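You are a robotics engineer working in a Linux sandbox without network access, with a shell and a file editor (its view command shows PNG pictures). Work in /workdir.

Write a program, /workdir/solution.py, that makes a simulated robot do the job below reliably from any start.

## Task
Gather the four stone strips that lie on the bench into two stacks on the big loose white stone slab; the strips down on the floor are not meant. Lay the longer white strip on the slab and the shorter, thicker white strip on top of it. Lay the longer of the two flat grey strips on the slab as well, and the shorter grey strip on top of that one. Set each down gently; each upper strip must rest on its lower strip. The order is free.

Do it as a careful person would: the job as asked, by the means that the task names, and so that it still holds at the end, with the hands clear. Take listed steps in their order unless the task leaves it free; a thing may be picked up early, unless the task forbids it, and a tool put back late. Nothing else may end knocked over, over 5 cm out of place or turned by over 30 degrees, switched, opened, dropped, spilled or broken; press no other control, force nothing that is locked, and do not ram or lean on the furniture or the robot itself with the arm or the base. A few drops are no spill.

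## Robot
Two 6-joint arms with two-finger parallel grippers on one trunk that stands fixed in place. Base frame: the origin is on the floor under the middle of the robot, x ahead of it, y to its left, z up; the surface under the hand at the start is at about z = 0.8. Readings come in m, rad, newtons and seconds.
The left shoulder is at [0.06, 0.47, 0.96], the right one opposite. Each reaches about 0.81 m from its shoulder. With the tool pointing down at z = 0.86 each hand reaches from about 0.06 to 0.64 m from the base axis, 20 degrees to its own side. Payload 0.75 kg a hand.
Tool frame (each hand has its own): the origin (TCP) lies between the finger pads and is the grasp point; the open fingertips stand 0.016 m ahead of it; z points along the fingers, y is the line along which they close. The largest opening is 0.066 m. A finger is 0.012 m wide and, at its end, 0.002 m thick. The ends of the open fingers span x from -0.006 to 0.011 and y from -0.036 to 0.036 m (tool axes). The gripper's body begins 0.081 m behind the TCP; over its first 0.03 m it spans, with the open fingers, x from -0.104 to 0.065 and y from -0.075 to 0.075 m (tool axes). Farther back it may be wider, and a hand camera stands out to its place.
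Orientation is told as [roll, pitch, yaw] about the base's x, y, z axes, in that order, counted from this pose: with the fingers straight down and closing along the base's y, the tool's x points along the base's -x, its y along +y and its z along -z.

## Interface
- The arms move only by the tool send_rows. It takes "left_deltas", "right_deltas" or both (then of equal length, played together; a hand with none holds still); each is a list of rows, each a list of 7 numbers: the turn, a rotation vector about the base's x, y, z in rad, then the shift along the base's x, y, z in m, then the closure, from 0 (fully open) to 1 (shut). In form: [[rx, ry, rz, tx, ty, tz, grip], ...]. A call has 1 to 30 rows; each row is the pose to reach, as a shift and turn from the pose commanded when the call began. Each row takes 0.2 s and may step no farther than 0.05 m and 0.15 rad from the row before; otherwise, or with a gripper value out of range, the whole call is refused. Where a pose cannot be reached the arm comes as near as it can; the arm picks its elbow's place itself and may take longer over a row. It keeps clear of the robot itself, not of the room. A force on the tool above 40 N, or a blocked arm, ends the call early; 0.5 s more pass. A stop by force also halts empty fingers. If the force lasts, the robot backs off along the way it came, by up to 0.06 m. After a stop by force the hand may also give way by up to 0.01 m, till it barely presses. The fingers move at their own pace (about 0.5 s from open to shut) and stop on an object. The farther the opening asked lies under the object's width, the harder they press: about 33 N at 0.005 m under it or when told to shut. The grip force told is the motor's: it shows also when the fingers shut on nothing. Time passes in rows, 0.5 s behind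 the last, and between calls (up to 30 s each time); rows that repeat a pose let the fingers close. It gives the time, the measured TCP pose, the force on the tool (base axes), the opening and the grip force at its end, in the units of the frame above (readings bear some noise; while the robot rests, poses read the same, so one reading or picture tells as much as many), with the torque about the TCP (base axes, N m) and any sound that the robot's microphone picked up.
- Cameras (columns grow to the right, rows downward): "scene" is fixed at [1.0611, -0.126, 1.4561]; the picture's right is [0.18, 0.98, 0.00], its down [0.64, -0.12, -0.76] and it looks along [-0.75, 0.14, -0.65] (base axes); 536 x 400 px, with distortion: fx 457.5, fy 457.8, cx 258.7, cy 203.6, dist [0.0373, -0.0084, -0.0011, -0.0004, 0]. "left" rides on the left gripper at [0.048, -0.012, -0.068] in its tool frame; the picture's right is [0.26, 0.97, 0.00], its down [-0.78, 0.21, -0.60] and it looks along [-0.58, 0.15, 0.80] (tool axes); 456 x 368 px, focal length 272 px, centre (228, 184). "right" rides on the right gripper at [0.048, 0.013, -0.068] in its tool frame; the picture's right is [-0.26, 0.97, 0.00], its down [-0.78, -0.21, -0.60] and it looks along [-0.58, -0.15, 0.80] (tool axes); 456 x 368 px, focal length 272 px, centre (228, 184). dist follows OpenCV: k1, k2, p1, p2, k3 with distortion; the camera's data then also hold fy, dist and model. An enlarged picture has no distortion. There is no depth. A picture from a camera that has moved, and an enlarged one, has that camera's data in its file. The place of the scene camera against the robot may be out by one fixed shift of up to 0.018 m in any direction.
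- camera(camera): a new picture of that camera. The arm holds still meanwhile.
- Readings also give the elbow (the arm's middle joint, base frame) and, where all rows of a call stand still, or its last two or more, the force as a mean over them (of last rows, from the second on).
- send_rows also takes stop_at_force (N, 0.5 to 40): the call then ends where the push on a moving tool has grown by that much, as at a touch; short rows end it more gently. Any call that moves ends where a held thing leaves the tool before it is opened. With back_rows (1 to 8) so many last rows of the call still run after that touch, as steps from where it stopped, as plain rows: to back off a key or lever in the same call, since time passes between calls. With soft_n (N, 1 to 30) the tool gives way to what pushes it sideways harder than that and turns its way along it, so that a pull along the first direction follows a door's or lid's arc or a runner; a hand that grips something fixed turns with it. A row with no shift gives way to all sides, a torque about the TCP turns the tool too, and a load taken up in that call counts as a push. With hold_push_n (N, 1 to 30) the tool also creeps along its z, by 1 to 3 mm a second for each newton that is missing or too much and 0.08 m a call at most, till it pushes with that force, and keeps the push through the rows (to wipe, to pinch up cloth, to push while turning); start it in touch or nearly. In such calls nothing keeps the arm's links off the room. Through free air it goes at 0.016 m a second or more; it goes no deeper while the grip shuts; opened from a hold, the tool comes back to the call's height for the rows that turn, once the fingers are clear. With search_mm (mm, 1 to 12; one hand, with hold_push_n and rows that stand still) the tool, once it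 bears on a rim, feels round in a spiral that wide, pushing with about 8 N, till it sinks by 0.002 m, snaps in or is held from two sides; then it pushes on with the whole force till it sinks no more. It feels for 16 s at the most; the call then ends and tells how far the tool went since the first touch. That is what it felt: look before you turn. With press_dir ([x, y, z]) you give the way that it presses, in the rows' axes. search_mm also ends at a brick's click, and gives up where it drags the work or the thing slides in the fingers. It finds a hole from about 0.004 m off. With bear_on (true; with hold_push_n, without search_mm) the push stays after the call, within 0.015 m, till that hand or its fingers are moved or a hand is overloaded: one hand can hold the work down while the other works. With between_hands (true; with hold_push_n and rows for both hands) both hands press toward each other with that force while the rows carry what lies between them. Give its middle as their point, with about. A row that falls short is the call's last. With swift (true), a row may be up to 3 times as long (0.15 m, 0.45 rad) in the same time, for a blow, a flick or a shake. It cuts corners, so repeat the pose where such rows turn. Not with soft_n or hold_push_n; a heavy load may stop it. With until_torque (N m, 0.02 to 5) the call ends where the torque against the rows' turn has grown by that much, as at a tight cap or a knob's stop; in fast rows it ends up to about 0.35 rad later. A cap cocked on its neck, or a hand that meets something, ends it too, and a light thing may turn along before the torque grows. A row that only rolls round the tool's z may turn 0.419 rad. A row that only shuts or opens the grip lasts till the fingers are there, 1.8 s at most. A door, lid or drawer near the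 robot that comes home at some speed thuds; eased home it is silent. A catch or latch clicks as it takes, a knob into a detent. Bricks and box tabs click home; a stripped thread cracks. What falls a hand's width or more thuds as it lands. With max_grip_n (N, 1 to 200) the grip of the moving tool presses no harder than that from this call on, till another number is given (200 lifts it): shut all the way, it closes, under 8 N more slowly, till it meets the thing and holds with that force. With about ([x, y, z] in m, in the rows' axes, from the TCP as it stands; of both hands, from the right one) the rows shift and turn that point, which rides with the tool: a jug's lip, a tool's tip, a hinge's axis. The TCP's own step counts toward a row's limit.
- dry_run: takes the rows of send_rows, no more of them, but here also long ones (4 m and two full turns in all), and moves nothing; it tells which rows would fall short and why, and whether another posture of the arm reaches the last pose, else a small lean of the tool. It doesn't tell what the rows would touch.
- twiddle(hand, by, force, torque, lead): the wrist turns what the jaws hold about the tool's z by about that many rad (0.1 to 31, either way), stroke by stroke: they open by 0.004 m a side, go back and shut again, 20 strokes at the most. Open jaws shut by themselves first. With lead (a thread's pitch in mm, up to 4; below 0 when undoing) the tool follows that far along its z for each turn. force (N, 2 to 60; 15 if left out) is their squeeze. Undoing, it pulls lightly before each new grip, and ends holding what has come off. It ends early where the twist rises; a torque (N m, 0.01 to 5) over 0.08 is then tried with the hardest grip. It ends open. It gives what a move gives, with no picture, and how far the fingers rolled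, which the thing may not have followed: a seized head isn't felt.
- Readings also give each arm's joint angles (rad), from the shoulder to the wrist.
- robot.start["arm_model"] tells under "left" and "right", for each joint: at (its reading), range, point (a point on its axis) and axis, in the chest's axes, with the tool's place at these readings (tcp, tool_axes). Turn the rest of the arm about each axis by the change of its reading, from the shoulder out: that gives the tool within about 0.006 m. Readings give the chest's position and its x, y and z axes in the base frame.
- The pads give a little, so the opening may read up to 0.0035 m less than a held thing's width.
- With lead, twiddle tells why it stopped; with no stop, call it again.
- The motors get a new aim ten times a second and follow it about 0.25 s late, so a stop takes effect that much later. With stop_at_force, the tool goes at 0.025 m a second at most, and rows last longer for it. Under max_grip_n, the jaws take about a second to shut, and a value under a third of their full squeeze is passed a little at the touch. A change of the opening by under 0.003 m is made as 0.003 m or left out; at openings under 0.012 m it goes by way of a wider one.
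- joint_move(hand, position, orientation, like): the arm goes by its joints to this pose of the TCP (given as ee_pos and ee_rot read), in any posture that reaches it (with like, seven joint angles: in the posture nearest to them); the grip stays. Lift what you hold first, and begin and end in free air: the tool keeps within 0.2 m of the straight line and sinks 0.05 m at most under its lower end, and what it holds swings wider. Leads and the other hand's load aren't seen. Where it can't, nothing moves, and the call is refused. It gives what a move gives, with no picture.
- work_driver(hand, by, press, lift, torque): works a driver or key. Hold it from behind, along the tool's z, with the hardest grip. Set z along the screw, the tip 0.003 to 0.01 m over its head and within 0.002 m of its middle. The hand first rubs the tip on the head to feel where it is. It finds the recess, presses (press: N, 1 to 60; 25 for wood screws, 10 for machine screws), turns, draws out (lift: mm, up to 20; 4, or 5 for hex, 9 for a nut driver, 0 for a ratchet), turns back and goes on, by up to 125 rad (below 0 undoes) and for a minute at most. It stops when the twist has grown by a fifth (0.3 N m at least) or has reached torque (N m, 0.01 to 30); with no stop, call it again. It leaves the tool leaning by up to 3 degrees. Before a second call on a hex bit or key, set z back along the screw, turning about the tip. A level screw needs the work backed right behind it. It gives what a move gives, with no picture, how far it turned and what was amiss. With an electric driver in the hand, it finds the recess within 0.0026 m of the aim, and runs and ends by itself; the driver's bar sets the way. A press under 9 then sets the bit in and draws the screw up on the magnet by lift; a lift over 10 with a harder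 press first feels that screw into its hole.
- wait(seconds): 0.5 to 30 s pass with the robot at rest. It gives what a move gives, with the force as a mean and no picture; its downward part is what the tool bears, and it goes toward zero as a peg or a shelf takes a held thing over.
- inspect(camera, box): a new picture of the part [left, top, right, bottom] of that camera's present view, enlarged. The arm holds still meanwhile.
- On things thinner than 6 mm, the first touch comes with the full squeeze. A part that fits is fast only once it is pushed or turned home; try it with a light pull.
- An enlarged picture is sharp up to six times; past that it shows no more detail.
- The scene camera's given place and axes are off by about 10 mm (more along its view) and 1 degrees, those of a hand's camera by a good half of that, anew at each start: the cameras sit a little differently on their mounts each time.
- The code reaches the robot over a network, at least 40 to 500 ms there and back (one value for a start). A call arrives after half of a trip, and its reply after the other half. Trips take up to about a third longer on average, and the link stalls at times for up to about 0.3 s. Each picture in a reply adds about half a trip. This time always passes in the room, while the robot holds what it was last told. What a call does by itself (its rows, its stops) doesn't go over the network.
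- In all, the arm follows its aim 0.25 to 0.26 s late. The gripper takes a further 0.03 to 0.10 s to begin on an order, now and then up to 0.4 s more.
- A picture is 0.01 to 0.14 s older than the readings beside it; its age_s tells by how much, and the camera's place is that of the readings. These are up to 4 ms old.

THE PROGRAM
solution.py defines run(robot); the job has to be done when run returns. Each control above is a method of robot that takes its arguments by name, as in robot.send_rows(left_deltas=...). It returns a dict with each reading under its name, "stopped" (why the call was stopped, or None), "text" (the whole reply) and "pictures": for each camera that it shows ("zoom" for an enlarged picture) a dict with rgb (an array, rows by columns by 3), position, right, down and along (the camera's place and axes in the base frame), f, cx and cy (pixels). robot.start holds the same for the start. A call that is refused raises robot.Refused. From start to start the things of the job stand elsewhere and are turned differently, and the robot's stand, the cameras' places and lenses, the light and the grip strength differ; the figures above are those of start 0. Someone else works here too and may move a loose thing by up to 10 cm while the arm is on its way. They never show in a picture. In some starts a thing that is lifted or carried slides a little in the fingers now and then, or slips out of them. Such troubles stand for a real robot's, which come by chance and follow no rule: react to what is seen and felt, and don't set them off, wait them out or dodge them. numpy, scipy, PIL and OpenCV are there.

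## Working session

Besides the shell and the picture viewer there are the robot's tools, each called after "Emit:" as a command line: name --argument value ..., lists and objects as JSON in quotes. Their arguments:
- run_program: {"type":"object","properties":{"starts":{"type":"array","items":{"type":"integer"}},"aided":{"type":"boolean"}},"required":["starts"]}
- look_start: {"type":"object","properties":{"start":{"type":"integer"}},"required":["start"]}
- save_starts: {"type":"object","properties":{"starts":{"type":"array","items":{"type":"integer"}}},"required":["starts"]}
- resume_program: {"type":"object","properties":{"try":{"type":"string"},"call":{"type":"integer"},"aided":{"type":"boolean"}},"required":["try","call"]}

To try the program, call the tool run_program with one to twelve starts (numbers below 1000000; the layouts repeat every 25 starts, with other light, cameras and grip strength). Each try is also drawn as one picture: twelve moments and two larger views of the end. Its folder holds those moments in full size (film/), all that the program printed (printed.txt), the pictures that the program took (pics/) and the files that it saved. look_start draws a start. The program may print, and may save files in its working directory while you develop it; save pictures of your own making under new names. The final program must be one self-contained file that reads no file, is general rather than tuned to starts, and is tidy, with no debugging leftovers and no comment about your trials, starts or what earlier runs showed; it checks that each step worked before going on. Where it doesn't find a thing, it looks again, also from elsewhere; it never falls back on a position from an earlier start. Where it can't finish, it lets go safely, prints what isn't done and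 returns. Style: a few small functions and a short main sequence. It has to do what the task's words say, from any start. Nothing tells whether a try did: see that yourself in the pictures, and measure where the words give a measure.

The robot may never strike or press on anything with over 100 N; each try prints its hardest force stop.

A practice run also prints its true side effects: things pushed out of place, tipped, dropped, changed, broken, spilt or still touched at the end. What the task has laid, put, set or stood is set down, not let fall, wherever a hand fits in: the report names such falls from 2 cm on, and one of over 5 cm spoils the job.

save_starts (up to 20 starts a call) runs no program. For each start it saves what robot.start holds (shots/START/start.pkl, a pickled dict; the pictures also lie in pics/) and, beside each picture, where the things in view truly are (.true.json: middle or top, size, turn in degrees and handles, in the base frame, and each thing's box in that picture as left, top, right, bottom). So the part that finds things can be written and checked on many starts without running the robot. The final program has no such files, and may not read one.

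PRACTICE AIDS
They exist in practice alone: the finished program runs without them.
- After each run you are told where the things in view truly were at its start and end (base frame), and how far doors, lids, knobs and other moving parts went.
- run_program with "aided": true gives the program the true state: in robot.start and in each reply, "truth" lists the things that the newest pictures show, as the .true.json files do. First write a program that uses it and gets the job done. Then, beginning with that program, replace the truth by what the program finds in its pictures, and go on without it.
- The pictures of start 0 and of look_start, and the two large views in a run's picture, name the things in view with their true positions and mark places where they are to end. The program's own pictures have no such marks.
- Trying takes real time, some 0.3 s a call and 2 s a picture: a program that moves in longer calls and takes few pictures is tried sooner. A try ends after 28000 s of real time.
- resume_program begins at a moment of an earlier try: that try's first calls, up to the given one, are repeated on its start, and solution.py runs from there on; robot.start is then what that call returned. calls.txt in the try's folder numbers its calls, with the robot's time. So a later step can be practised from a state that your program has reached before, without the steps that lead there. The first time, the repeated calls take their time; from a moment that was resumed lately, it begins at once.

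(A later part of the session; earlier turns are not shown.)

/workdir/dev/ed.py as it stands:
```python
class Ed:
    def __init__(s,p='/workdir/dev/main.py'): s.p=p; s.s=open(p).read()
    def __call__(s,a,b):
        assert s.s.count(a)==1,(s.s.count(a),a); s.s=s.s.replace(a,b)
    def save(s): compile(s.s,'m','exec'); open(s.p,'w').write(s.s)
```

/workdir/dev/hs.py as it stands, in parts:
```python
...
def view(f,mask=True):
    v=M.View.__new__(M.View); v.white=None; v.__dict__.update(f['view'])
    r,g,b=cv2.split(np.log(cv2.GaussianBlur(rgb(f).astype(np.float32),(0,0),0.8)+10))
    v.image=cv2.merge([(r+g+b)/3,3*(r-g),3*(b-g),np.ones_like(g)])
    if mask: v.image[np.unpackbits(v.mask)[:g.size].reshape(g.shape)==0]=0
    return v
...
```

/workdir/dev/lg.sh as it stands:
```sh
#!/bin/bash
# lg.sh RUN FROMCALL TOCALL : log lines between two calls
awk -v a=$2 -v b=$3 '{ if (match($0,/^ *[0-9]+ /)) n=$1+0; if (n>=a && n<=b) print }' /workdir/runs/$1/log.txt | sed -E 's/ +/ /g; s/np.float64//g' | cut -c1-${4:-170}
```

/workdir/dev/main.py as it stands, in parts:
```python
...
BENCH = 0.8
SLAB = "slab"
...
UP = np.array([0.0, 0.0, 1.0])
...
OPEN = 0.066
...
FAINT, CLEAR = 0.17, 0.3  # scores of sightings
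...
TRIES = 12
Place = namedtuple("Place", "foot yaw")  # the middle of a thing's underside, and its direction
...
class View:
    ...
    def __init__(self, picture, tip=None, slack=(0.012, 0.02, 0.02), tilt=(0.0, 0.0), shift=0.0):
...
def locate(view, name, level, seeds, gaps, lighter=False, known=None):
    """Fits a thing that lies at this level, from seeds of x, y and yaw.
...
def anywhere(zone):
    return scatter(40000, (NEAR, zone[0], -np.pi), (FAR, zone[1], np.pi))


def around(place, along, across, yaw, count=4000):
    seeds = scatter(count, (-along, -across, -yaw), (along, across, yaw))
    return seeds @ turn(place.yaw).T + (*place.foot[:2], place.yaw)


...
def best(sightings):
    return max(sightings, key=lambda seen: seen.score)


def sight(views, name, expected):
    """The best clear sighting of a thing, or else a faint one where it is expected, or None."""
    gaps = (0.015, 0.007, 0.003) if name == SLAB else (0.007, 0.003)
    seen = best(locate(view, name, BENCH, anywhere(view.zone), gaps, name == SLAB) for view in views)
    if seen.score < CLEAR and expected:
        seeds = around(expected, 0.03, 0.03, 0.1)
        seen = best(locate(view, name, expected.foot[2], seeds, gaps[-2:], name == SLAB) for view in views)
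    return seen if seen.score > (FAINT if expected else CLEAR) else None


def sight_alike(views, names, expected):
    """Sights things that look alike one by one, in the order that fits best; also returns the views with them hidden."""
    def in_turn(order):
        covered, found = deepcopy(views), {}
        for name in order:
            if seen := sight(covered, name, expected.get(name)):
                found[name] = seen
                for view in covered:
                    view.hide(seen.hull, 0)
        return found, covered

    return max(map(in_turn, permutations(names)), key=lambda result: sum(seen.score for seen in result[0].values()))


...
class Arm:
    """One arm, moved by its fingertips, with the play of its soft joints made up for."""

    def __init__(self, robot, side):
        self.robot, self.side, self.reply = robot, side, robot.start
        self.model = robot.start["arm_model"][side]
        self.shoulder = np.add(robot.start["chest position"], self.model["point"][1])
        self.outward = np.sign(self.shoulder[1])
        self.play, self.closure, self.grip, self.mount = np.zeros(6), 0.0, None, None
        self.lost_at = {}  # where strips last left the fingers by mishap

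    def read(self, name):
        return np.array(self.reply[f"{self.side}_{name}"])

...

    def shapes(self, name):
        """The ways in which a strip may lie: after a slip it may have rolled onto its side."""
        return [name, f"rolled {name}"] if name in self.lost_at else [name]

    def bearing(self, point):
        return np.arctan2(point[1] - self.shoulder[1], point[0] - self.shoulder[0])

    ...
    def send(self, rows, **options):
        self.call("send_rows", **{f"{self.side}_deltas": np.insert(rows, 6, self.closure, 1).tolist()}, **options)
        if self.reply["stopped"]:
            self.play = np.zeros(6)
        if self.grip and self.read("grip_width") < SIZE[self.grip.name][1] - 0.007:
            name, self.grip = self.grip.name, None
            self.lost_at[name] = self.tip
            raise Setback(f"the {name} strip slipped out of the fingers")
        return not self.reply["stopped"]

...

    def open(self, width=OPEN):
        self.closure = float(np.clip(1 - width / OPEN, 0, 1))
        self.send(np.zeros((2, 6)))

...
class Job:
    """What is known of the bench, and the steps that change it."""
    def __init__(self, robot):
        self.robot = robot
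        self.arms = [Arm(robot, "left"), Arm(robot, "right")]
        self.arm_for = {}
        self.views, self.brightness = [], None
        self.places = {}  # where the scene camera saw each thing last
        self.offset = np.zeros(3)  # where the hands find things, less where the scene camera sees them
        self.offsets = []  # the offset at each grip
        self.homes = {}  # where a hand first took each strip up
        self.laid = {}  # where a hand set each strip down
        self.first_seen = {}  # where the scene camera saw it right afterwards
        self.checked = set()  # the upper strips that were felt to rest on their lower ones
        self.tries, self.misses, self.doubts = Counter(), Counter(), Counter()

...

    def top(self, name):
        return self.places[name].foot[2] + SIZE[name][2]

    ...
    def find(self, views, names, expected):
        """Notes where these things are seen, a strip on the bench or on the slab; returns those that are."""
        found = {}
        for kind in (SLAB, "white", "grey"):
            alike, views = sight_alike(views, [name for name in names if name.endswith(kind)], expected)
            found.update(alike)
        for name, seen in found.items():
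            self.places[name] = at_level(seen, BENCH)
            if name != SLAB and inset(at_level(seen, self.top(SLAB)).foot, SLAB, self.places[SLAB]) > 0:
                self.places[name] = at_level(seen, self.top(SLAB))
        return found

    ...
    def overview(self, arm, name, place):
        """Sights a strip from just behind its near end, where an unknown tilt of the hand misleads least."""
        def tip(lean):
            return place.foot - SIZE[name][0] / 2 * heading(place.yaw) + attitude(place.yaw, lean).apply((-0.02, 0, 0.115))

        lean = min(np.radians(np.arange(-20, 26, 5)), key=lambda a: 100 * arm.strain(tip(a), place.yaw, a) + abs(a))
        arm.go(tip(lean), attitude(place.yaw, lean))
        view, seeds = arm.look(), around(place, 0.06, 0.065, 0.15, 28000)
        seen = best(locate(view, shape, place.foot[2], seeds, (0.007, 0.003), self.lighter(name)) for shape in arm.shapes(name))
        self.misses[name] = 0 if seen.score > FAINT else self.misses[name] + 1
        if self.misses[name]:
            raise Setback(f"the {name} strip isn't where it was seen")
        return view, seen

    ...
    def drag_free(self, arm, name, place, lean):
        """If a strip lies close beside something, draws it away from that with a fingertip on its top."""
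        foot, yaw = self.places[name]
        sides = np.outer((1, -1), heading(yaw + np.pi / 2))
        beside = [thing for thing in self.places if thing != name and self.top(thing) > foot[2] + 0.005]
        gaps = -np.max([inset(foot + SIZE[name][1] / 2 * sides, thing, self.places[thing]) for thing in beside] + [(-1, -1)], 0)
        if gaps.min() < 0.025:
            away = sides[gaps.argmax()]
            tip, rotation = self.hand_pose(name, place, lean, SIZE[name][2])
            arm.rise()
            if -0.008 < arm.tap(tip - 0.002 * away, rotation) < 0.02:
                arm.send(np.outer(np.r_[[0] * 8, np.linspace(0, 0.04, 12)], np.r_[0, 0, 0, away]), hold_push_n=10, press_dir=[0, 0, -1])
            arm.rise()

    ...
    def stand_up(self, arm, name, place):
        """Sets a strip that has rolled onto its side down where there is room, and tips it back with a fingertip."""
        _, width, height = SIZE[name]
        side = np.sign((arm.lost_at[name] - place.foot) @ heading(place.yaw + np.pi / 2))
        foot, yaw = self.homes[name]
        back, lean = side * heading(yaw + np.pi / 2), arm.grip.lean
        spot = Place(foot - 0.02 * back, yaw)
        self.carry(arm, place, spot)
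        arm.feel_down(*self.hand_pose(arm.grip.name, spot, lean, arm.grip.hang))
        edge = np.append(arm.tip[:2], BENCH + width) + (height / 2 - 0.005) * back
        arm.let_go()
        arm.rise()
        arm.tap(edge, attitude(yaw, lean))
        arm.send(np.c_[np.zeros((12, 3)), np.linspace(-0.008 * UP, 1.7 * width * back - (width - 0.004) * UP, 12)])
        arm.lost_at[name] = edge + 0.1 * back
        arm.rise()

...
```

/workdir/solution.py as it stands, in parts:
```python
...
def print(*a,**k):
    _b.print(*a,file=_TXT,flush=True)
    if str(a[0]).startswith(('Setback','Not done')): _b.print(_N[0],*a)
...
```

Emit:
resume_program --try "023_start175" --call 443 --aided true

```text
start 175: the program ran to its end; ended at 819 s after 6 calls; force stops 1, the hardest at 40 N; side effects: none; picture: runs/037_start175/film.png
truly, at the start (base frame, m): stone strip middle [0.441, 0.219, 0.81], turned 6.0 degrees; white stone slab middle [0.444, -0.022, 0.807], turned 169.0 degrees; stone strip middle [0.522, 0.31, 0.815], turned 7.0 degrees; broken stone strip middle [0.466, -0.249, 0.806], turned 10.0 degrees; broken stone strip middle [0.394, -0.345, 0.806], turned -177.0 degrees; rubber stamp middle [0.45, -0.49, 0.839], turned 90.0 degrees
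truly, at the end (base frame, m): stone strip middle [0.421, 0.026, 0.825], turned -5.0 degrees; white stone slab middle [0.444, -0.022, 0.807], turned 169.0 degrees; stone strip middle [0.539, 0.315, 0.815], turned 1.0 degrees; broken stone strip middle [0.423, -0.079, 0.821], turned 3.0 degrees; broken stone strip middle [0.394, -0.345, 0.806], turned -177.0 degrees; spanner middle [0.665, 0.15, 0.804], turned 94.0 degrees; finished tile middle [0.59, 0.51, 0.805], turned 91.0 degrees; spray bottle middle [0.78, 0.34, 0.935], turned -100.0 degrees; bench scale tare button middle [0.734, 0.095, 0.819], slid to -0.0 (shut 0.0, open 0.002); wax block middle [0.73, 0.5, 0.815], turned 94.0 degrees; bench scale middle [0.82, 0.15, 0.809], turned -90.0 degrees; felt buffing block middle [0.8, 0.5, 0.818], turned 84.0 degrees; rubber stamp middle [0.45, -0.49, 0.839], turned 90.0 degrees; scored tile middle [0.59, 0.67, 0.805], turned 87.0 degrees; marble offcut middle [0.751, -0.023, 0.805], turned 64.0 degrees; marble offcut middle [0.82, -0.001, 0.805], turned 3.0 degrees
truly, parts that move: bench scale tare button slides from 0 (shut) to 2 (open) mm: -0 at the start, -0 to -0 on the way, -0 at the end
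tip [0.5335 0.3215 0.8279] {'name': 'stone strip', 'centre': [0.534, 0.33, 0.813], 'size': [0.239, 0.026, 0.03], 'yaw': 7.0, 'tilt': 90, 'foot_top_z': [0.8, 0.826]}
tip [0.5323 0.2979 0.8019] [ 3.  -2.2  3.7] stopped in row 24 (left hand): the force on the tool passed its limit at 40 N (the readings are from after the stop); the commanded pose is now the measured one
{'name': 'stone strip', 'centre': [0.539, 0.315, 0.815], 'size': [0.239, 0.026, 0.03], 'yaw': 1.0, 'tilt': 0, 'foot_top_z': [0.8, 0.83]}
```

Emit:
resume_program --try "023_start185" --call 343 --aided true

```text
start 185: the program ran to its end; ended at 588 s after 6 calls; force stops 0; side effects: none; picture: runs/038_start185/film.png
truly, at the start (base frame, m): stone strip middle [0.503, 0.229, 0.81], turned -2.0 degrees; white stone slab middle [0.45, 0.017, 0.807], turned 5.0 degrees; stone strip middle [0.403, 0.349, 0.815], turned 161.0 degrees; broken stone strip middle [0.532, -0.216, 0.806], turned -170.0 degrees; broken stone strip middle [0.435, -0.305, 0.806], turned 166.0 degrees
truly, at the end (base frame, m): stone strip middle [0.433, 0.082, 0.825], turned 23.0 degrees; white stone slab middle [0.45, 0.017, 0.807], turned 5.0 degrees; stone strip middle [0.423, 0.332, 0.815], turned 161.0 degrees; broken stone strip middle [0.436, -0.034, 0.821], turned -155.0 degrees; broken stone strip middle [0.438, -0.033, 0.833], turned -155.0 degrees; finished tile middle [0.64, 0.51, 0.805], turned 91.0 degrees; spanner middle [0.715, 0.15, 0.804], turned 94.0 degrees; rubber stamp middle [0.5, -0.49, 0.839], turned 90.0 degrees
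tip [0.4147 0.3569 0.8268] {'name': 'stone strip', 'centre': [0.429, 0.356, 0.813], 'size': [0.239, 0.026, 0.03], 'yaw': 162.0, 'tilt': 90, 'foot_top_z': [0.8, 0.826]}
tip [0.4    0.3101 0.8022] [ 1.8 -3.1  6.2] None
{'name': 'stone strip', 'centre': [0.423, 0.332, 0.815], 'size': [0.239, 0.026, 0.03], 'yaw': 161.0, 'tilt': 0, 'foot_top_z': [0.8, 0.83]}
```

Emit:
resume_program --try "027_start211" --call 148 --aided true

```text
start 211: the program ran to its end; ended at 265 s after 6 calls; force stops 1, the hardest at 49 N; side effects: none; picture: runs/039_start211/film.png
truly, at the start (base frame, m): stone strip middle [0.4, 0.25, 0.81], turned -180.0 degrees; white stone slab middle [0.404, -0.061, 0.807], turned 179.0 degrees; stone strip middle [0.303, 0.428, 0.815], turned -73.0 degrees; broken stone strip middle [0.363, -0.263, 0.806], turned 5.0 degrees; broken stone strip middle [0.331, -0.418, 0.806], turned -107.0 degrees; spanner middle [0.615, 0.15, 0.804], turned 94.0 degrees; rubber stamp middle [0.4, -0.49, 0.839], turned 90.0 degrees; bench scale tare button middle [0.684, 0.095, 0.819], slid to -0.0 (shut 0.0, open 0.002)
truly, at the end (base frame, m): stone strip middle [0.4, 0.25, 0.81], turned -180.0 degrees; white stone slab middle [0.404, -0.061, 0.807], turned 179.0 degrees; stone strip middle [0.303, 0.428, 0.815], turned -73.0 degrees; broken stone strip middle [0.376, -0.136, 0.821], turned -10.0 degrees; broken stone strip middle [0.358, -0.395, 0.806], turned -106.0 degrees; rubber stamp middle [0.4, -0.49, 0.839], turned 90.0 degrees; ink pad middle [0.54, -0.46, 0.808], turned 90.0 degrees; tile crate middle [0.75, -0.37, 0.86], turned 90.0 degrees; batch card middle [0.67, -0.15, 0.801], turned 90.0 degrees
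truly, parts that move: bench scale tare button slides from 0 (shut) to 2 (open) mm: -0 at the start, -0 to -0 on the way, -0 at the end
tip [ 0.3522 -0.4193  0.8202] {'name': 'broken stone strip', 'centre': [0.361, -0.398, 0.81], 'size': [0.201, 0.02, 0.012], 'yaw': -107.0, 'tilt': 90, 'foot_top_z': [0.8, 0.82]}
tip [ 0.3332 -0.4127  0.8   ] [-4.   0.5  0.2] stopped in row 25 (right hand): the force on the tool passed its limit at 49 N (the readings are from after the stop); the commanded pose is now the measured one
{'name': 'broken stone strip', 'centre': [0.358, -0.395, 0.806], 'size': [0.201, 0.02, 0.012], 'yaw': -106.0, 'tilt': 0, 'foot_top_z': [0.8, 0.812]}
```

```bash
cd /workdir/dev; python3 - <<'E'
from ed import Ed
rep=Ed()
rep('''def sight(views, name, expected):
    """The best clear sighting of a thing, or else a faint one where it is expected, or None."""
    gaps = (0.015, 0.007, 0.003) if name == SLAB else (0.007, 0.003)
    seen = best(locate(view, name, BENCH, anywhere(view.zone), gaps, name == SLAB) for view in views)
    if seen.score < CLEAR and expected:
        seeds = around(expected, 0.03, 0.03, 0.1)
        seen = best(locate(view, name, expected.foot[2], seeds, gaps[-2:], name == SLAB) for view in views)
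''','''def sight(views, shapes, expected):
    """The best clear sighting of a thing in one of its shapes, or else a faint one where it is expected, or None."""
    slab, choices = SLAB in shapes, list(product(views, shapes))
    gaps = (0.015, 0.007, 0.003) if slab else (0.007, 0.003)
    seen = best(locate(view, shape, BENCH, anywhere(view.zone), gaps, slab) for view, shape in choices)
    if seen.score < CLEAR and expected:
        seeds = around(expected, 0.03, 0.03, 0.1)
        seen = best(locate(view, shape, expected.foot[2], seeds, gaps[-2:], slab) for view, shape in choices)
''')
rep("def sight_alike(views, names, expected):","def sight_alike(views, shapes, expected):")
rep("sight(covered, name, expected.get(name))","sight(covered, shapes[name], expected.get(name))")
rep("permutations(names)","permutations(shapes)")
rep("""    def __init__(self, robot, side):
        self.robot, self.side, self.reply = robot, side, robot.start
""","""    def __init__(self, robot, side, lost_at):
        self.robot, self.side, self.reply, self.lost_at = robot, side, robot.start, lost_at
""")
rep("""        self.lost_at = {}  # where strips last left the fingers by mishap
""","")
rep('''    def shapes(self, name):
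        """The ways in which a strip may lie: after a slip it may have rolled onto its side."""
        return [name, f"rolled {name}"] if name in self.lost_at else [name]

''','')
rep('''        self.arms = [Arm(robot, "left"), Arm(robot, "right")]
''','''        self.lost_at = {}  # where a strip last left the fingers by mishap
        self.arms = [Arm(robot, side, self.lost_at) for side in ("left", "right")]
''')
rep('''    def top(self, name):
''','''    def shapes(self, name):
        """The ways in which a thing may lie: after a slip, a strip may have rolled onto its side."""
        return [name, f"rolled {name}"] if name in self.lost_at else [name]

    def top(self, name):
''')
rep("[name for name in names if name.endswith(kind)]","{name: self.shapes(name) for name in names if name.endswith(kind)}")
rep.s=rep.s.replace("arm.shapes(name)","self.shapes(name)").replace("arm.lost_at[name]","self.lost_at[name]")
rep("""        arm.send(np.c_[np.zeros((12, 3)), np.linspace(-0.008 * UP, 1.7 * width * back - (width - 0.004) * UP, 12)])
""","""        arm.stroke(1.7 * width * back, 15)
""")
rep("""                arm.send(np.outer(np.r_[[0] * 8, np.linspace(0, 0.04, 12)], np.r_[0, 0, 0, away]), hold_push_n=10, press_dir=[0, 0, -1])
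""","""                arm.stroke(0.04 * away, 10)
""")
rep('''    def open(self, width=OPEN):
''','''    def stroke(self, way, force):
        """Presses down with the fingertips, and then draws them this way."""
        shares = np.r_[np.zeros(7), np.linspace(0, 1, 20)]
        self.send(np.outer(shares, np.r_[0, 0, 0, way]), hold_push_n=force, press_dir=[0, 0, -1])

    def open(self, width=OPEN):
''')
rep.save()
E
cat > /tmp/extra.py <<'E'

_ji=Job.__init__
def _ji2(s,robot):
    _ji(s,robot); s.tries['long grey']=TRIES; s.tries['short grey']=TRIES
    s.lost_at['long white']=np.array([.4776,.1576,.85]); s.homes['long white']=Place(np.array([.505,.23,.8]),np.radians(-2.5))
Job.__init__=_ji2
_se=Job.search
Job.search=lambda s,names: _se(s,names) if any('grey' not in n for n in names) else None
E
cat main.py harness.py /tmp/extra.py resume.py > ../solution.py; grep -n "lost_at\|shapes(" main.py | cut -c1-140
```

```text
338:    def __init__(self, robot, side, lost_at):
339:        self.robot, self.side, self.reply, self.lost_at = robot, side, robot.start, lost_at
400:            self.lost_at[name] = self.tip
543:        self.lost_at = {}  # where a strip last left the fingers by mishap
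544:        self.arms = [Arm(robot, side, self.lost_at) for side in ("left", "right")]
570:    def shapes(self, name):
572:        return [name, f"rolled {name}"] if name in self.lost_at else [name]
621:            alike, views = sight_alike(views, {name: self.shapes(name) for name in names if name.endswith(kind)}, expected)
778:        seen = best(locate(view, shape, place.foot[2], seeds, (0.007, 0.003), self.lighter(name)) for shape in self.shapes(name))
830:        misfit, shape = min((abs(arm.read("grip_width") - SIZE[shape][1]), shape) for shape in self.shapes(name))
871:        side = np.sign((self.lost_at[name] - place.foot) @ heading(place.yaw + np.pi / 2))
882:        self.lost_at[name] = edge + 0.1 * back
```

Emit:
resume_program --try "031_start235" --call 243 --aided true

```text
start 235: the program ran to its end; ended at 941 s after 210 calls; force stops 0; side effects: none; picture: runs/040_start235/film.png
truly, at the start (base frame, m): stone strip middle [0.503, 0.229, 0.81], turned -2.0 degrees; white stone slab middle [0.45, 0.017, 0.807], turned 5.0 degrees; stone strip middle [0.403, 0.349, 0.815], turned 161.0 degrees; broken stone strip middle [0.532, -0.216, 0.806], turned -170.0 degrees; broken stone strip middle [0.435, -0.305, 0.806], turned 166.0 degrees; grease-spotted tile middle [0.42, 0.7, 0.805], turned 90.0 degrees; scored tile middle [0.64, 0.67, 0.805], turned 87.0 degrees; slurry-stained tile middle [0.64, 0.83, 0.805], turned 92.0 degrees; rubber stamp middle [0.5, -0.49, 0.839], turned 90.0 degrees; green belt button middle [0.63, 0.99, 0.882], slid to -0.0 (shut 0.0, open 0.005)
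truly, at the end (base frame, m): stone strip middle [0.435, 0.083, 0.825], turned 22.0 degrees; white stone slab middle [0.45, 0.017, 0.807], turned 5.0 degrees; stone strip middle [0.435, 0.083, 0.85], turned -158.0 degrees; broken stone strip middle [0.405, -0.046, 0.821], turned -152.0 degrees; broken stone strip middle [0.41, -0.043, 0.833], turned -153.0 degrees; rubber stamp middle [0.5, -0.49, 0.839], turned 90.0 degrees
truly, parts that move: green belt button slides from 0 (shut) to 5 (open) mm: -0 at the start, -0 to -0 on the way, -0 at the end; bench scale tare button slides from 0 (shut) to 2 (open) mm: -0 at the start, -0 to -0 on the way, -0 at the end; spray bottle trigger turns from 0 (shut) to 20 (open) degrees: -0 at the start, -0 to -0 on the way, -0 at the end
52 Setback: the long white strip lay on its side.
67 Setback: the long white strip has been moved.
105 Setback: the place for the long white strip has changed.
209 Not done: the long grey strip doesn't rest on the slab.
209 Not done: the short grey strip doesn't rest on the long grey strip.
```

```bash
cd /workdir/dev; grep -E "CHANGE|Setback|hover.locate|overview.locate|SURVEY|grip Grip|TRUTH long white.*tilt (0|90) \[0.8," ../runs/040_start235/log.txt | sed -E 's/ +/ /g; s/np.float64//g' | cut -c1-170; echo; for r in ../runs/030* ../runs/031*; do grep -E "CHANGE slab" $r/log.txt | awk '{printf "%s ",$3}'; echo -n "| "; done
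```

```text
7 SURVEY {'slab': [0.49], 'long white': [0.14, 0.09, 0.16, 0.14, 0.09, 0.15], 'rolled long white': [0.51, 0.1, 0.51, 0.51, 0.1, 0.51], 'short white': [0.26, 0.19, 0.5, 0.
 fit#31 pick.overview.locate ['long white'] [0.4721 0.1952 0.8 ] yaw 2.3 score 0.25/1.00 tilt [-0.6 -1.7] 0.3s
 fit#32 pick.overview.locate ['rolled long white'] [0.4726 0.1901 0.8 ] yaw 1.8 score 0.51/1.00 tilt [-0.2 0.3] 0.3s
 fit#33 pick.hover.locate ['rolled long white'] [0.4756 0.188 0.8 ] yaw 1.7 score 0.29/0.60 tilt [-0.4 -0.7] 0.1s
 CHANGE long white 0.0 call 16
 TRUTH long white [0.47, 0.191, 0.817] 2.0 tilt 90 [0.8, 0.834]
 grip Grip(name='rolled long white', lean=(0.08726646259971647), hang=(0.0004936107930841871)) offset [0.0034 0.0002 0. ] mount [ 0.0063 -0.003 -0.0005]
 TRUTH long white [0.502, 0.249, 0.818] -3.0 tilt 90 [0.8, 0.835]
 TRUTH long white [0.502, 0.24, 0.81] -5.0 tilt 0 [0.8, 0.82]
Setback: the long white strip lay on its side.
59 SURVEY {'slab': [0.49], 'long white': [0.52, 0.1, 0.52, 0.52, 0.1, 0.52], 'rolled long white': [0.35, 0.11, 0.34, 0.34, 0.11, 0.35], 'short white': [0.27, 0.19, 0.5, 0
 fit#68 pick.overview.locate ['long white'] [0.5031 0.2417 0.8 ] yaw -4.2 score 0.53/1.00 tilt [0.5 0.5] 0.3s
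 fit#69 pick.overview.locate ['rolled long white'] [0.4909 0.2359 0.8 ] yaw -3.6 score 0.29/1.00 tilt [ 1.5 -1.5] 0.3s
 TRUTH long white [0.425, 0.221, 0.81] -4.0 tilt 0 [0.8, 0.82]
 TRUTH long white [0.42, 0.22, 0.81] -4.0 tilt 0 [0.8, 0.82]
 fit#70 pick.hover.locate ['long white'] [0.5083 0.2447 0.8 ] yaw -3.8 score 0.03/0.61 tilt [0.6 0.2] 0.2s
Setback: the long white strip has been moved.
73 SURVEY {'slab': [0.49], 'long white': [0.51, 0.1, 0.51, 0.51, 0.1, 0.51], 'rolled long white': [0.35, 0.11, 0.36, 0.35, 0.11, 0.37], 'short white': [0.26, 0.19, 0.5, 0
 fit#105 pick.overview.locate ['long white'] [0.4192 0.2228 0.8 ] yaw -4.2 score 0.51/1.00 tilt [-0. 0.2] 0.3s
 fit#106 pick.overview.locate ['rolled long white'] [0.3941 0.2276 0.8 ] yaw -4.1 score 0.26/1.00 tilt [0.9 0.7] 0.3s
 fit#107 pick.hover.locate ['long white'] [0.42 0.2212 0.8 ] yaw -4.2 score 0.30/0.60 tilt [0. 0.3] 0.2s
 CHANGE long white 0.0 call 81
 grip Grip(name='long white', lean=(0.08726646259971647), hang=(0.00020152118604666036)) offset [0.001 0.0011 0. ] mount [ 0.0063 -0.003 -0.0005]
 CHANGE slab 0.0 call 94
Setback: the place for the long white strip has changed.
 TRUTH long white [0.42, 0.222, 0.81] -5.0 tilt 0 [0.8, 0.82]
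118 SURVEY {'slab': [0.49], 'long white': [0.51, 0.09, 0.51, 0.51, 0.09, 0.51], 'rolled long white': [0.36, 0.11, 0.37, 0.36, 0.11, 0.37], 'short white': [0.27, 0.19, 0.5
 fit#142 pick.overview.locate ['long white'] [0.4197 0.2262 0.8 ] yaw -4.5 score 0.50/1.00 tilt [-0.6 0.5] 0.3s
 fit#143 pick.overview.locate ['rolled long white'] [0.3934 0.2304 0.8 ] yaw -4.9 score 0.26/1.00 tilt [1.3 0.6] 0.3s
 fit#144 pick.hover.locate ['long white'] [0.4217 0.2233 0.8 ] yaw -4.6 score 0.30/0.60 tilt [-0.2 0.7] 0.2s
 CHANGE long white 0.0 call 126
 grip Grip(name='long white', lean=(0.08726646259971647), hang=(0.00029205343320459765)) offset [0.0015 0.0022 0. ] mount [ 0.0063 -0.003 -0.0005]
 CHANGE slab 0.0 call 140
152 SURVEY {'slab': [0.47], 'long white': [0.5, 0.1, 0.51, 0.5, 0.1, 0.42], 'rolled long white': [0.27, 0.1, 0.28, 0.27, 0.1, 0.26], 'short white': [0.26, 0.19, 0.5, 0.21
 fit#179 pick.overview.locate ['short white'] [0.4038 0.3507 0.8 ] yaw -18.5 score 0.52/1.00 tilt [0.2 0.8] 0.3s
 fit#180 pick.hover.locate ['short white'] [0.4072 0.3482 0.8 ] yaw -18.4 score 0.31/0.61 tilt [0.5 1.3] 0.2s
 CHANGE short white 0.0 call 160
 grip Grip(name='short white', lean=(0.17453292519943295), hang=(0.0005242578016015909)) offset [ 0.0035 -0.0002 0. ] mount [ 0.0063 -0.003 -0.0005]
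 CHANGE slab 0.0 call 177
 CHANGE long white 0.0 call 178
191 SURVEY {'slab': [0.47], 'long grey': [0.41, 0.37, 0.24, 0.36, 0.33, 0.24], 'short grey': [0.2, 0.04, 0.24, 0.01, 0.03, 0.01, 0.37, 0.3, 0.24]} checked set()
209 SURVEY {'slab': [0.47], 'long grey': [0.41, 0.36, 0.24, 0.36, 0.17, 0.24], 'short grey': [0.19, 0.03, 0.24, 0.01, 0.02, 0.01, 0.38, 0.31, 0.24]} checked {'short white

0.0 0.02 0.0 0.0 | 0.0 0.0 0.0 0.0 | 0.0 0.0 0.0 0.0 | 0.0 0.0 0.0 0.0 | 0.0 0.0 0.0 0.0 | 0.0 0.0 0.0 0.0 | 0.0 0.0 0.0 0.0 | 0.0 0.0 0.0 0.0 | 0.09 0.02 0.0 0.0 | 0.0 0.0 0.0 0.0 | 0.0 0.0 0.0 0.0 | 0.03 0.0 0.0 0.0 | 0.0 0.0 0.0 | 0.0 0.0 0.0 | 0.0 0.0 0.0 | 0.0 0.0 0.0 0.0 | 0.0 0.0 0.0 | 0.0 0.0 | 0.0 0.0 0.0 0.0 | 0.0 0.0 0.0 0.0 | 
```

```bash
cd /workdir/dev; ./lg.sh 040_start235 73 73 150; ./lg.sh 040_start235 91 100 150
```

```text
73 SURVEY {'slab': [0.49], 'long white': [0.51, 0.1, 0.51, 0.51, 0.1, 0.51], 'rolled long white': [0.35, 0.11, 0.36, 0.35, 0.11, 0.37], 'short white':
 slab [0.4495 0.0216 0.8 ] 5.0 truth [0.45, 0.017, 0.807] 5.0 tilt 0
 long white [0.4182 0.2217 0.8 ] 175.2 truth [0.42, 0.22, 0.81] -4.0 tilt 0
 short white [0.4002 0.3509 0.8 ] 161.1 truth [0.403, 0.349, 0.815] 161.0 tilt 0
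 short grey [ 0.4021 -0.0424 0.815 ] -153.1 truth [0.41, -0.043, 0.833] -153.0 tilt 0
 long grey [ 0.4052 -0.0403 0.815 ] -152.7 truth [0.405, -0.046, 0.821] -152.0 tilt 0
=== PICK long white
 91 left carry.go tip [0.4258 0.1736 0.8476] yaw -4.5 err [-1. -7. -5.] [-1.2 -1.8 2.4] F [-14.7 11.1 -4.8] w 0.0337 
 TRUTH long white [0.432, 0.126, 0.845] 8.0 tilt 1 [0.833, 0.856]
 92 left carry.go tip [0.4333 0.1276 0.8439] yaw 8.6 err [11. -5. -6.] [ 0.2 -2.3 -1.3] F [-14.9 15. -4.6] w 0.0338 
 TRUTH long white [0.437, 0.082, 0.844] 21.0 tilt 1 [0.832, 0.855]
 93 left carry.go tip [0.4386 0.0836 0.8429] yaw 21.9 err [21. -3. -4.] [-0.7 -0.8 -2.3] F [-17. 18.6 -4.9] w 0.0337 
 CHANGE slab 0.0 call 94
 TRUTH long white [0.438, 0.079, 0.831] 22.0 tilt 1 [0.821, 0.841]
 95 left touch_down.feel_down tip [0.439 0.081 0.8344] yaw 22.4 err [-1. -2. 3.] [-0.3 -3.5 1.5] F [ 3.5 -3.5 -0.3] w 0.0338 
 TRUTH long white [0.437, 0.08, 0.825] 22.0 tilt 0 [0.815, 0.835]
 96 left touch_down.feel_down tip [0.4386 0.0821 0.8279] yaw 22.4 err [-5. -2. 3.] [-0.7 -2.3 1.2] F [ 5.2 -8.7 12.8] w 0.0338 
 97 left touch_down.feel_down tip [0.4387 0.0821 0.8277] yaw 22.3 err [-9. -8. 1.] [-0.5 -2.4 4.9] F [ 0. -4.6 16.2] w 0.0337 
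 98 left touch_down.feel_down tip [0.4388 0.0821 0.8277] yaw 22.3 err [-0. -0. -0.] [0.1 0. 5. ] F [ 3.8 -9. 21.7] w 0.0337 
 TRUTH long white [0.437, 0.086, 0.833] 22.0 tilt 1 [0.822, 0.844]
100 left carry.go tip [0.4388 0.0873 0.8352] yaw 22.2 err [13. 13. 2.] [ -0.5 2.8 -10. ] F [ -2.6 2. -13.8] w 0.0337 
 TRUTH long white [0.437, 0.084, 0.836] 22.0 tilt 1 [0.825, 0.847]
```

```bash
cd /workdir/dev; cp main.py main_v13.py; cp main.py ../solution.py; awk 'length>125 {print FILENAME": "FNR": "length}' main.py | wc -l; awk 'length>130 {print FNR": "length": "$0}' main.py | cut -c1-190; python3 -m pyflakes main.py 2>&1 | head; python3 - <<'E'
import ast,re
s=open('main.py').read(); t=ast.parse(s)
names=[n.name for n in ast.walk(t) if isinstance(n,(ast.FunctionDef,ast.ClassDef))]+[x.id for n in t.body if isinstance(n,ast.Assign) for y in n.targets for x in ast.walk(y) if isinstance(x,ast.Name)]
print('used once:',[n for n in set(names) if len(re.findall(r'\b'+n+r'\b',s))<2])
print(sorted(((n.end_lineno-n.lineno+1,n.name) for n in ast.walk(t) if isinstance(n,ast.FunctionDef)),reverse=True)[:8])
E
```

```text
14
365: 132:         return np.maximum(np.linalg.norm(wrist, axis=-1) - 0.545, 0) + np.maximum(0.18 - np.linalg.norm(wrist[..., :2], axis=-1), 0)
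501: 141:         hulls = [self.from_tool(fingers), self.from_tool(body), np.r_[wrist + link, elbow + link], np.r_[elbow + link, self.shoulder + link]]
503: 140:             hulls.append(self.tip + (self.attitude * attitude(0.0, -self.grip.lean)).apply(envelope(self.grip.name, (0.025, 0.012, 0.012))))
582: 137:         return name in self.laid and {name, SLAB} <= self.places.keys() and inset(self.places[name].foot, SLAB, self.places[SLAB]) > 0.03
649: 134:         return upper not in self.places or self.misses[upper] > 1 or inset(self.places[upper].foot, lower, self.places[lower]) > -0.06
791: 133:             close = locate(view, shape, place.foot[2], around(place, 0, 0.018, 0.15), (0.005, 0.002), self.lighter(name), seen.place)
python3.13: No module named pyflakes
used once: ['run']
[(35, 'locate'), (27, 'choose_seat'), (23, 'pick'), (20, 'find_strips'), (19, 'look_closer'), (19, 'feel_down'), (18, 'hover'), (17, 'move')]
```

```bash
cd /workdir/dev; awk 'length>120 {print FNR": "length": "$0}' main.py
```

```text
26: 122: SIZE.update({f"rolled {name}": (length, height, width) for name, (length, width, height) in SIZE.items() if name != SLAB})
139: 122:         tries = seeds[:, None] + stride(seeds, size * rng.random((*shape, 1)) * rng.normal(size=(*shape, seeds.shape[1])))
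200: 123:             points.append([[np.insert(edge + side * normal, 2, z, 1) for side in (-gap, gap)] for z in (SIZE[name][2], 0)])
320: 121:     """Sights things that look alike one by one, in the order that fits best; also returns the views with them hidden."""
365: 132:         return np.maximum(np.linalg.norm(wrist, axis=-1) - 0.545, 0) + np.maximum(0.18 - np.linalg.norm(wrist[..., :2], axis=-1), 0)
369: 128:         return min((lean + 100 * sum(self.strain(foot + 0.04 * UP, yaw, lean) for foot, yaw in places), lean) for lean in LEANS)
386: 130:         return np.r_[(rotation * self.attitude.inv()).as_rotvec(), tip - rotation.apply(FINGERS_DOWN @ TIP) - self.read("ee_pos")]
493: 121:             self.call("joint_move", hand=self.side, position=rest.tolist(), orientation=[0, 0, 0], like=self.model["at"])
501: 141:         hulls = [self.from_tool(fingers), self.from_tool(body), np.r_[wrist + link, elbow + link], np.r_[elbow + link, self.shoulder + link]]
503: 140:             hulls.append(self.tip + (self.attitude * attitude(0.0, -self.grip.lean)).apply(envelope(self.grip.name, (0.025, 0.012, 0.012))))
582: 137:         return name in self.laid and {name, SLAB} <= self.places.keys() and inset(self.places[name].foot, SLAB, self.places[SLAB]) > 0.03
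607: 127:         pixels = View(self.robot.start["pictures"]["scene"]).project(box((NEAR - 0.03, zone[0], BENCH), (FAR, zone[1], BENCH)))
621: 123:             alike, views = sight_alike(views, {name: self.shapes(name) for name in names if name.endswith(kind)}, expected)
649: 134:         return upper not in self.places or self.misses[upper] > 1 or inset(self.places[upper].foot, lower, self.places[lower]) > -0.06
674: 128:             top = self.views[0].sample(turn(yaw)[None], foot[None], scatter(400, (-0.11, -0.09, 0.015), (0.11, 0.11, 0.015)))[0]
697: 125:                 self.places[name] = Place(now.foot + turn(now.yaw - then.yaw) @ (foot - then.foot), yaw + now.yaw - then.yaw)
705: 123:         self.places = {name: self.places[name] for upper in UPPERS & self.laid.keys() for name in (upper, RESTS_ON[upper])}
706: 130:         self.checked = {name for name in self.checked if edge_change(earlier[0], self.views[0], name, self.places[name]) < SLIGHT}
737: 122:             return line, (effort + 10 * np.clip(0.03 - depth, 0, None).mean(1) + 30 * np.clip(0.06 - depth[:, 6], 0, None)
755: 124:         """An upper strip goes where the hand let the lower one go, turned the same way, so that the arm's errors cancel."""
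759: 121:         """Fingertips and attitude that put the pads at a strip's middle, the fingertips this high over its underside."""
773: 123:             return place.foot - SIZE[name][0] / 2 * heading(place.yaw) + attitude(place.yaw, lean).apply((-0.02, 0, 0.115))
778: 129:         seen = best(locate(view, shape, place.foot[2], seeds, (0.007, 0.003), self.lighter(name)) for shape in self.shapes(name))
791: 133:             close = locate(view, shape, place.foot[2], around(place, 0, 0.018, 0.15), (0.005, 0.002), self.lighter(name), seen.place)
808: 128:         gaps = -np.max([inset(foot + SIZE[name][1] / 2 * sides, thing, self.places[thing]) for thing in beside] + [(-1, -1)], 0)
855: 129:         """Lowers the held strip until it rests, again if it is off to one side; false if it doesn't rest at the goal's level."""
934: 125:                      if name in self.places and self.done(below) and not self.done(name) and self.tries[name] < TRIES), None)
```

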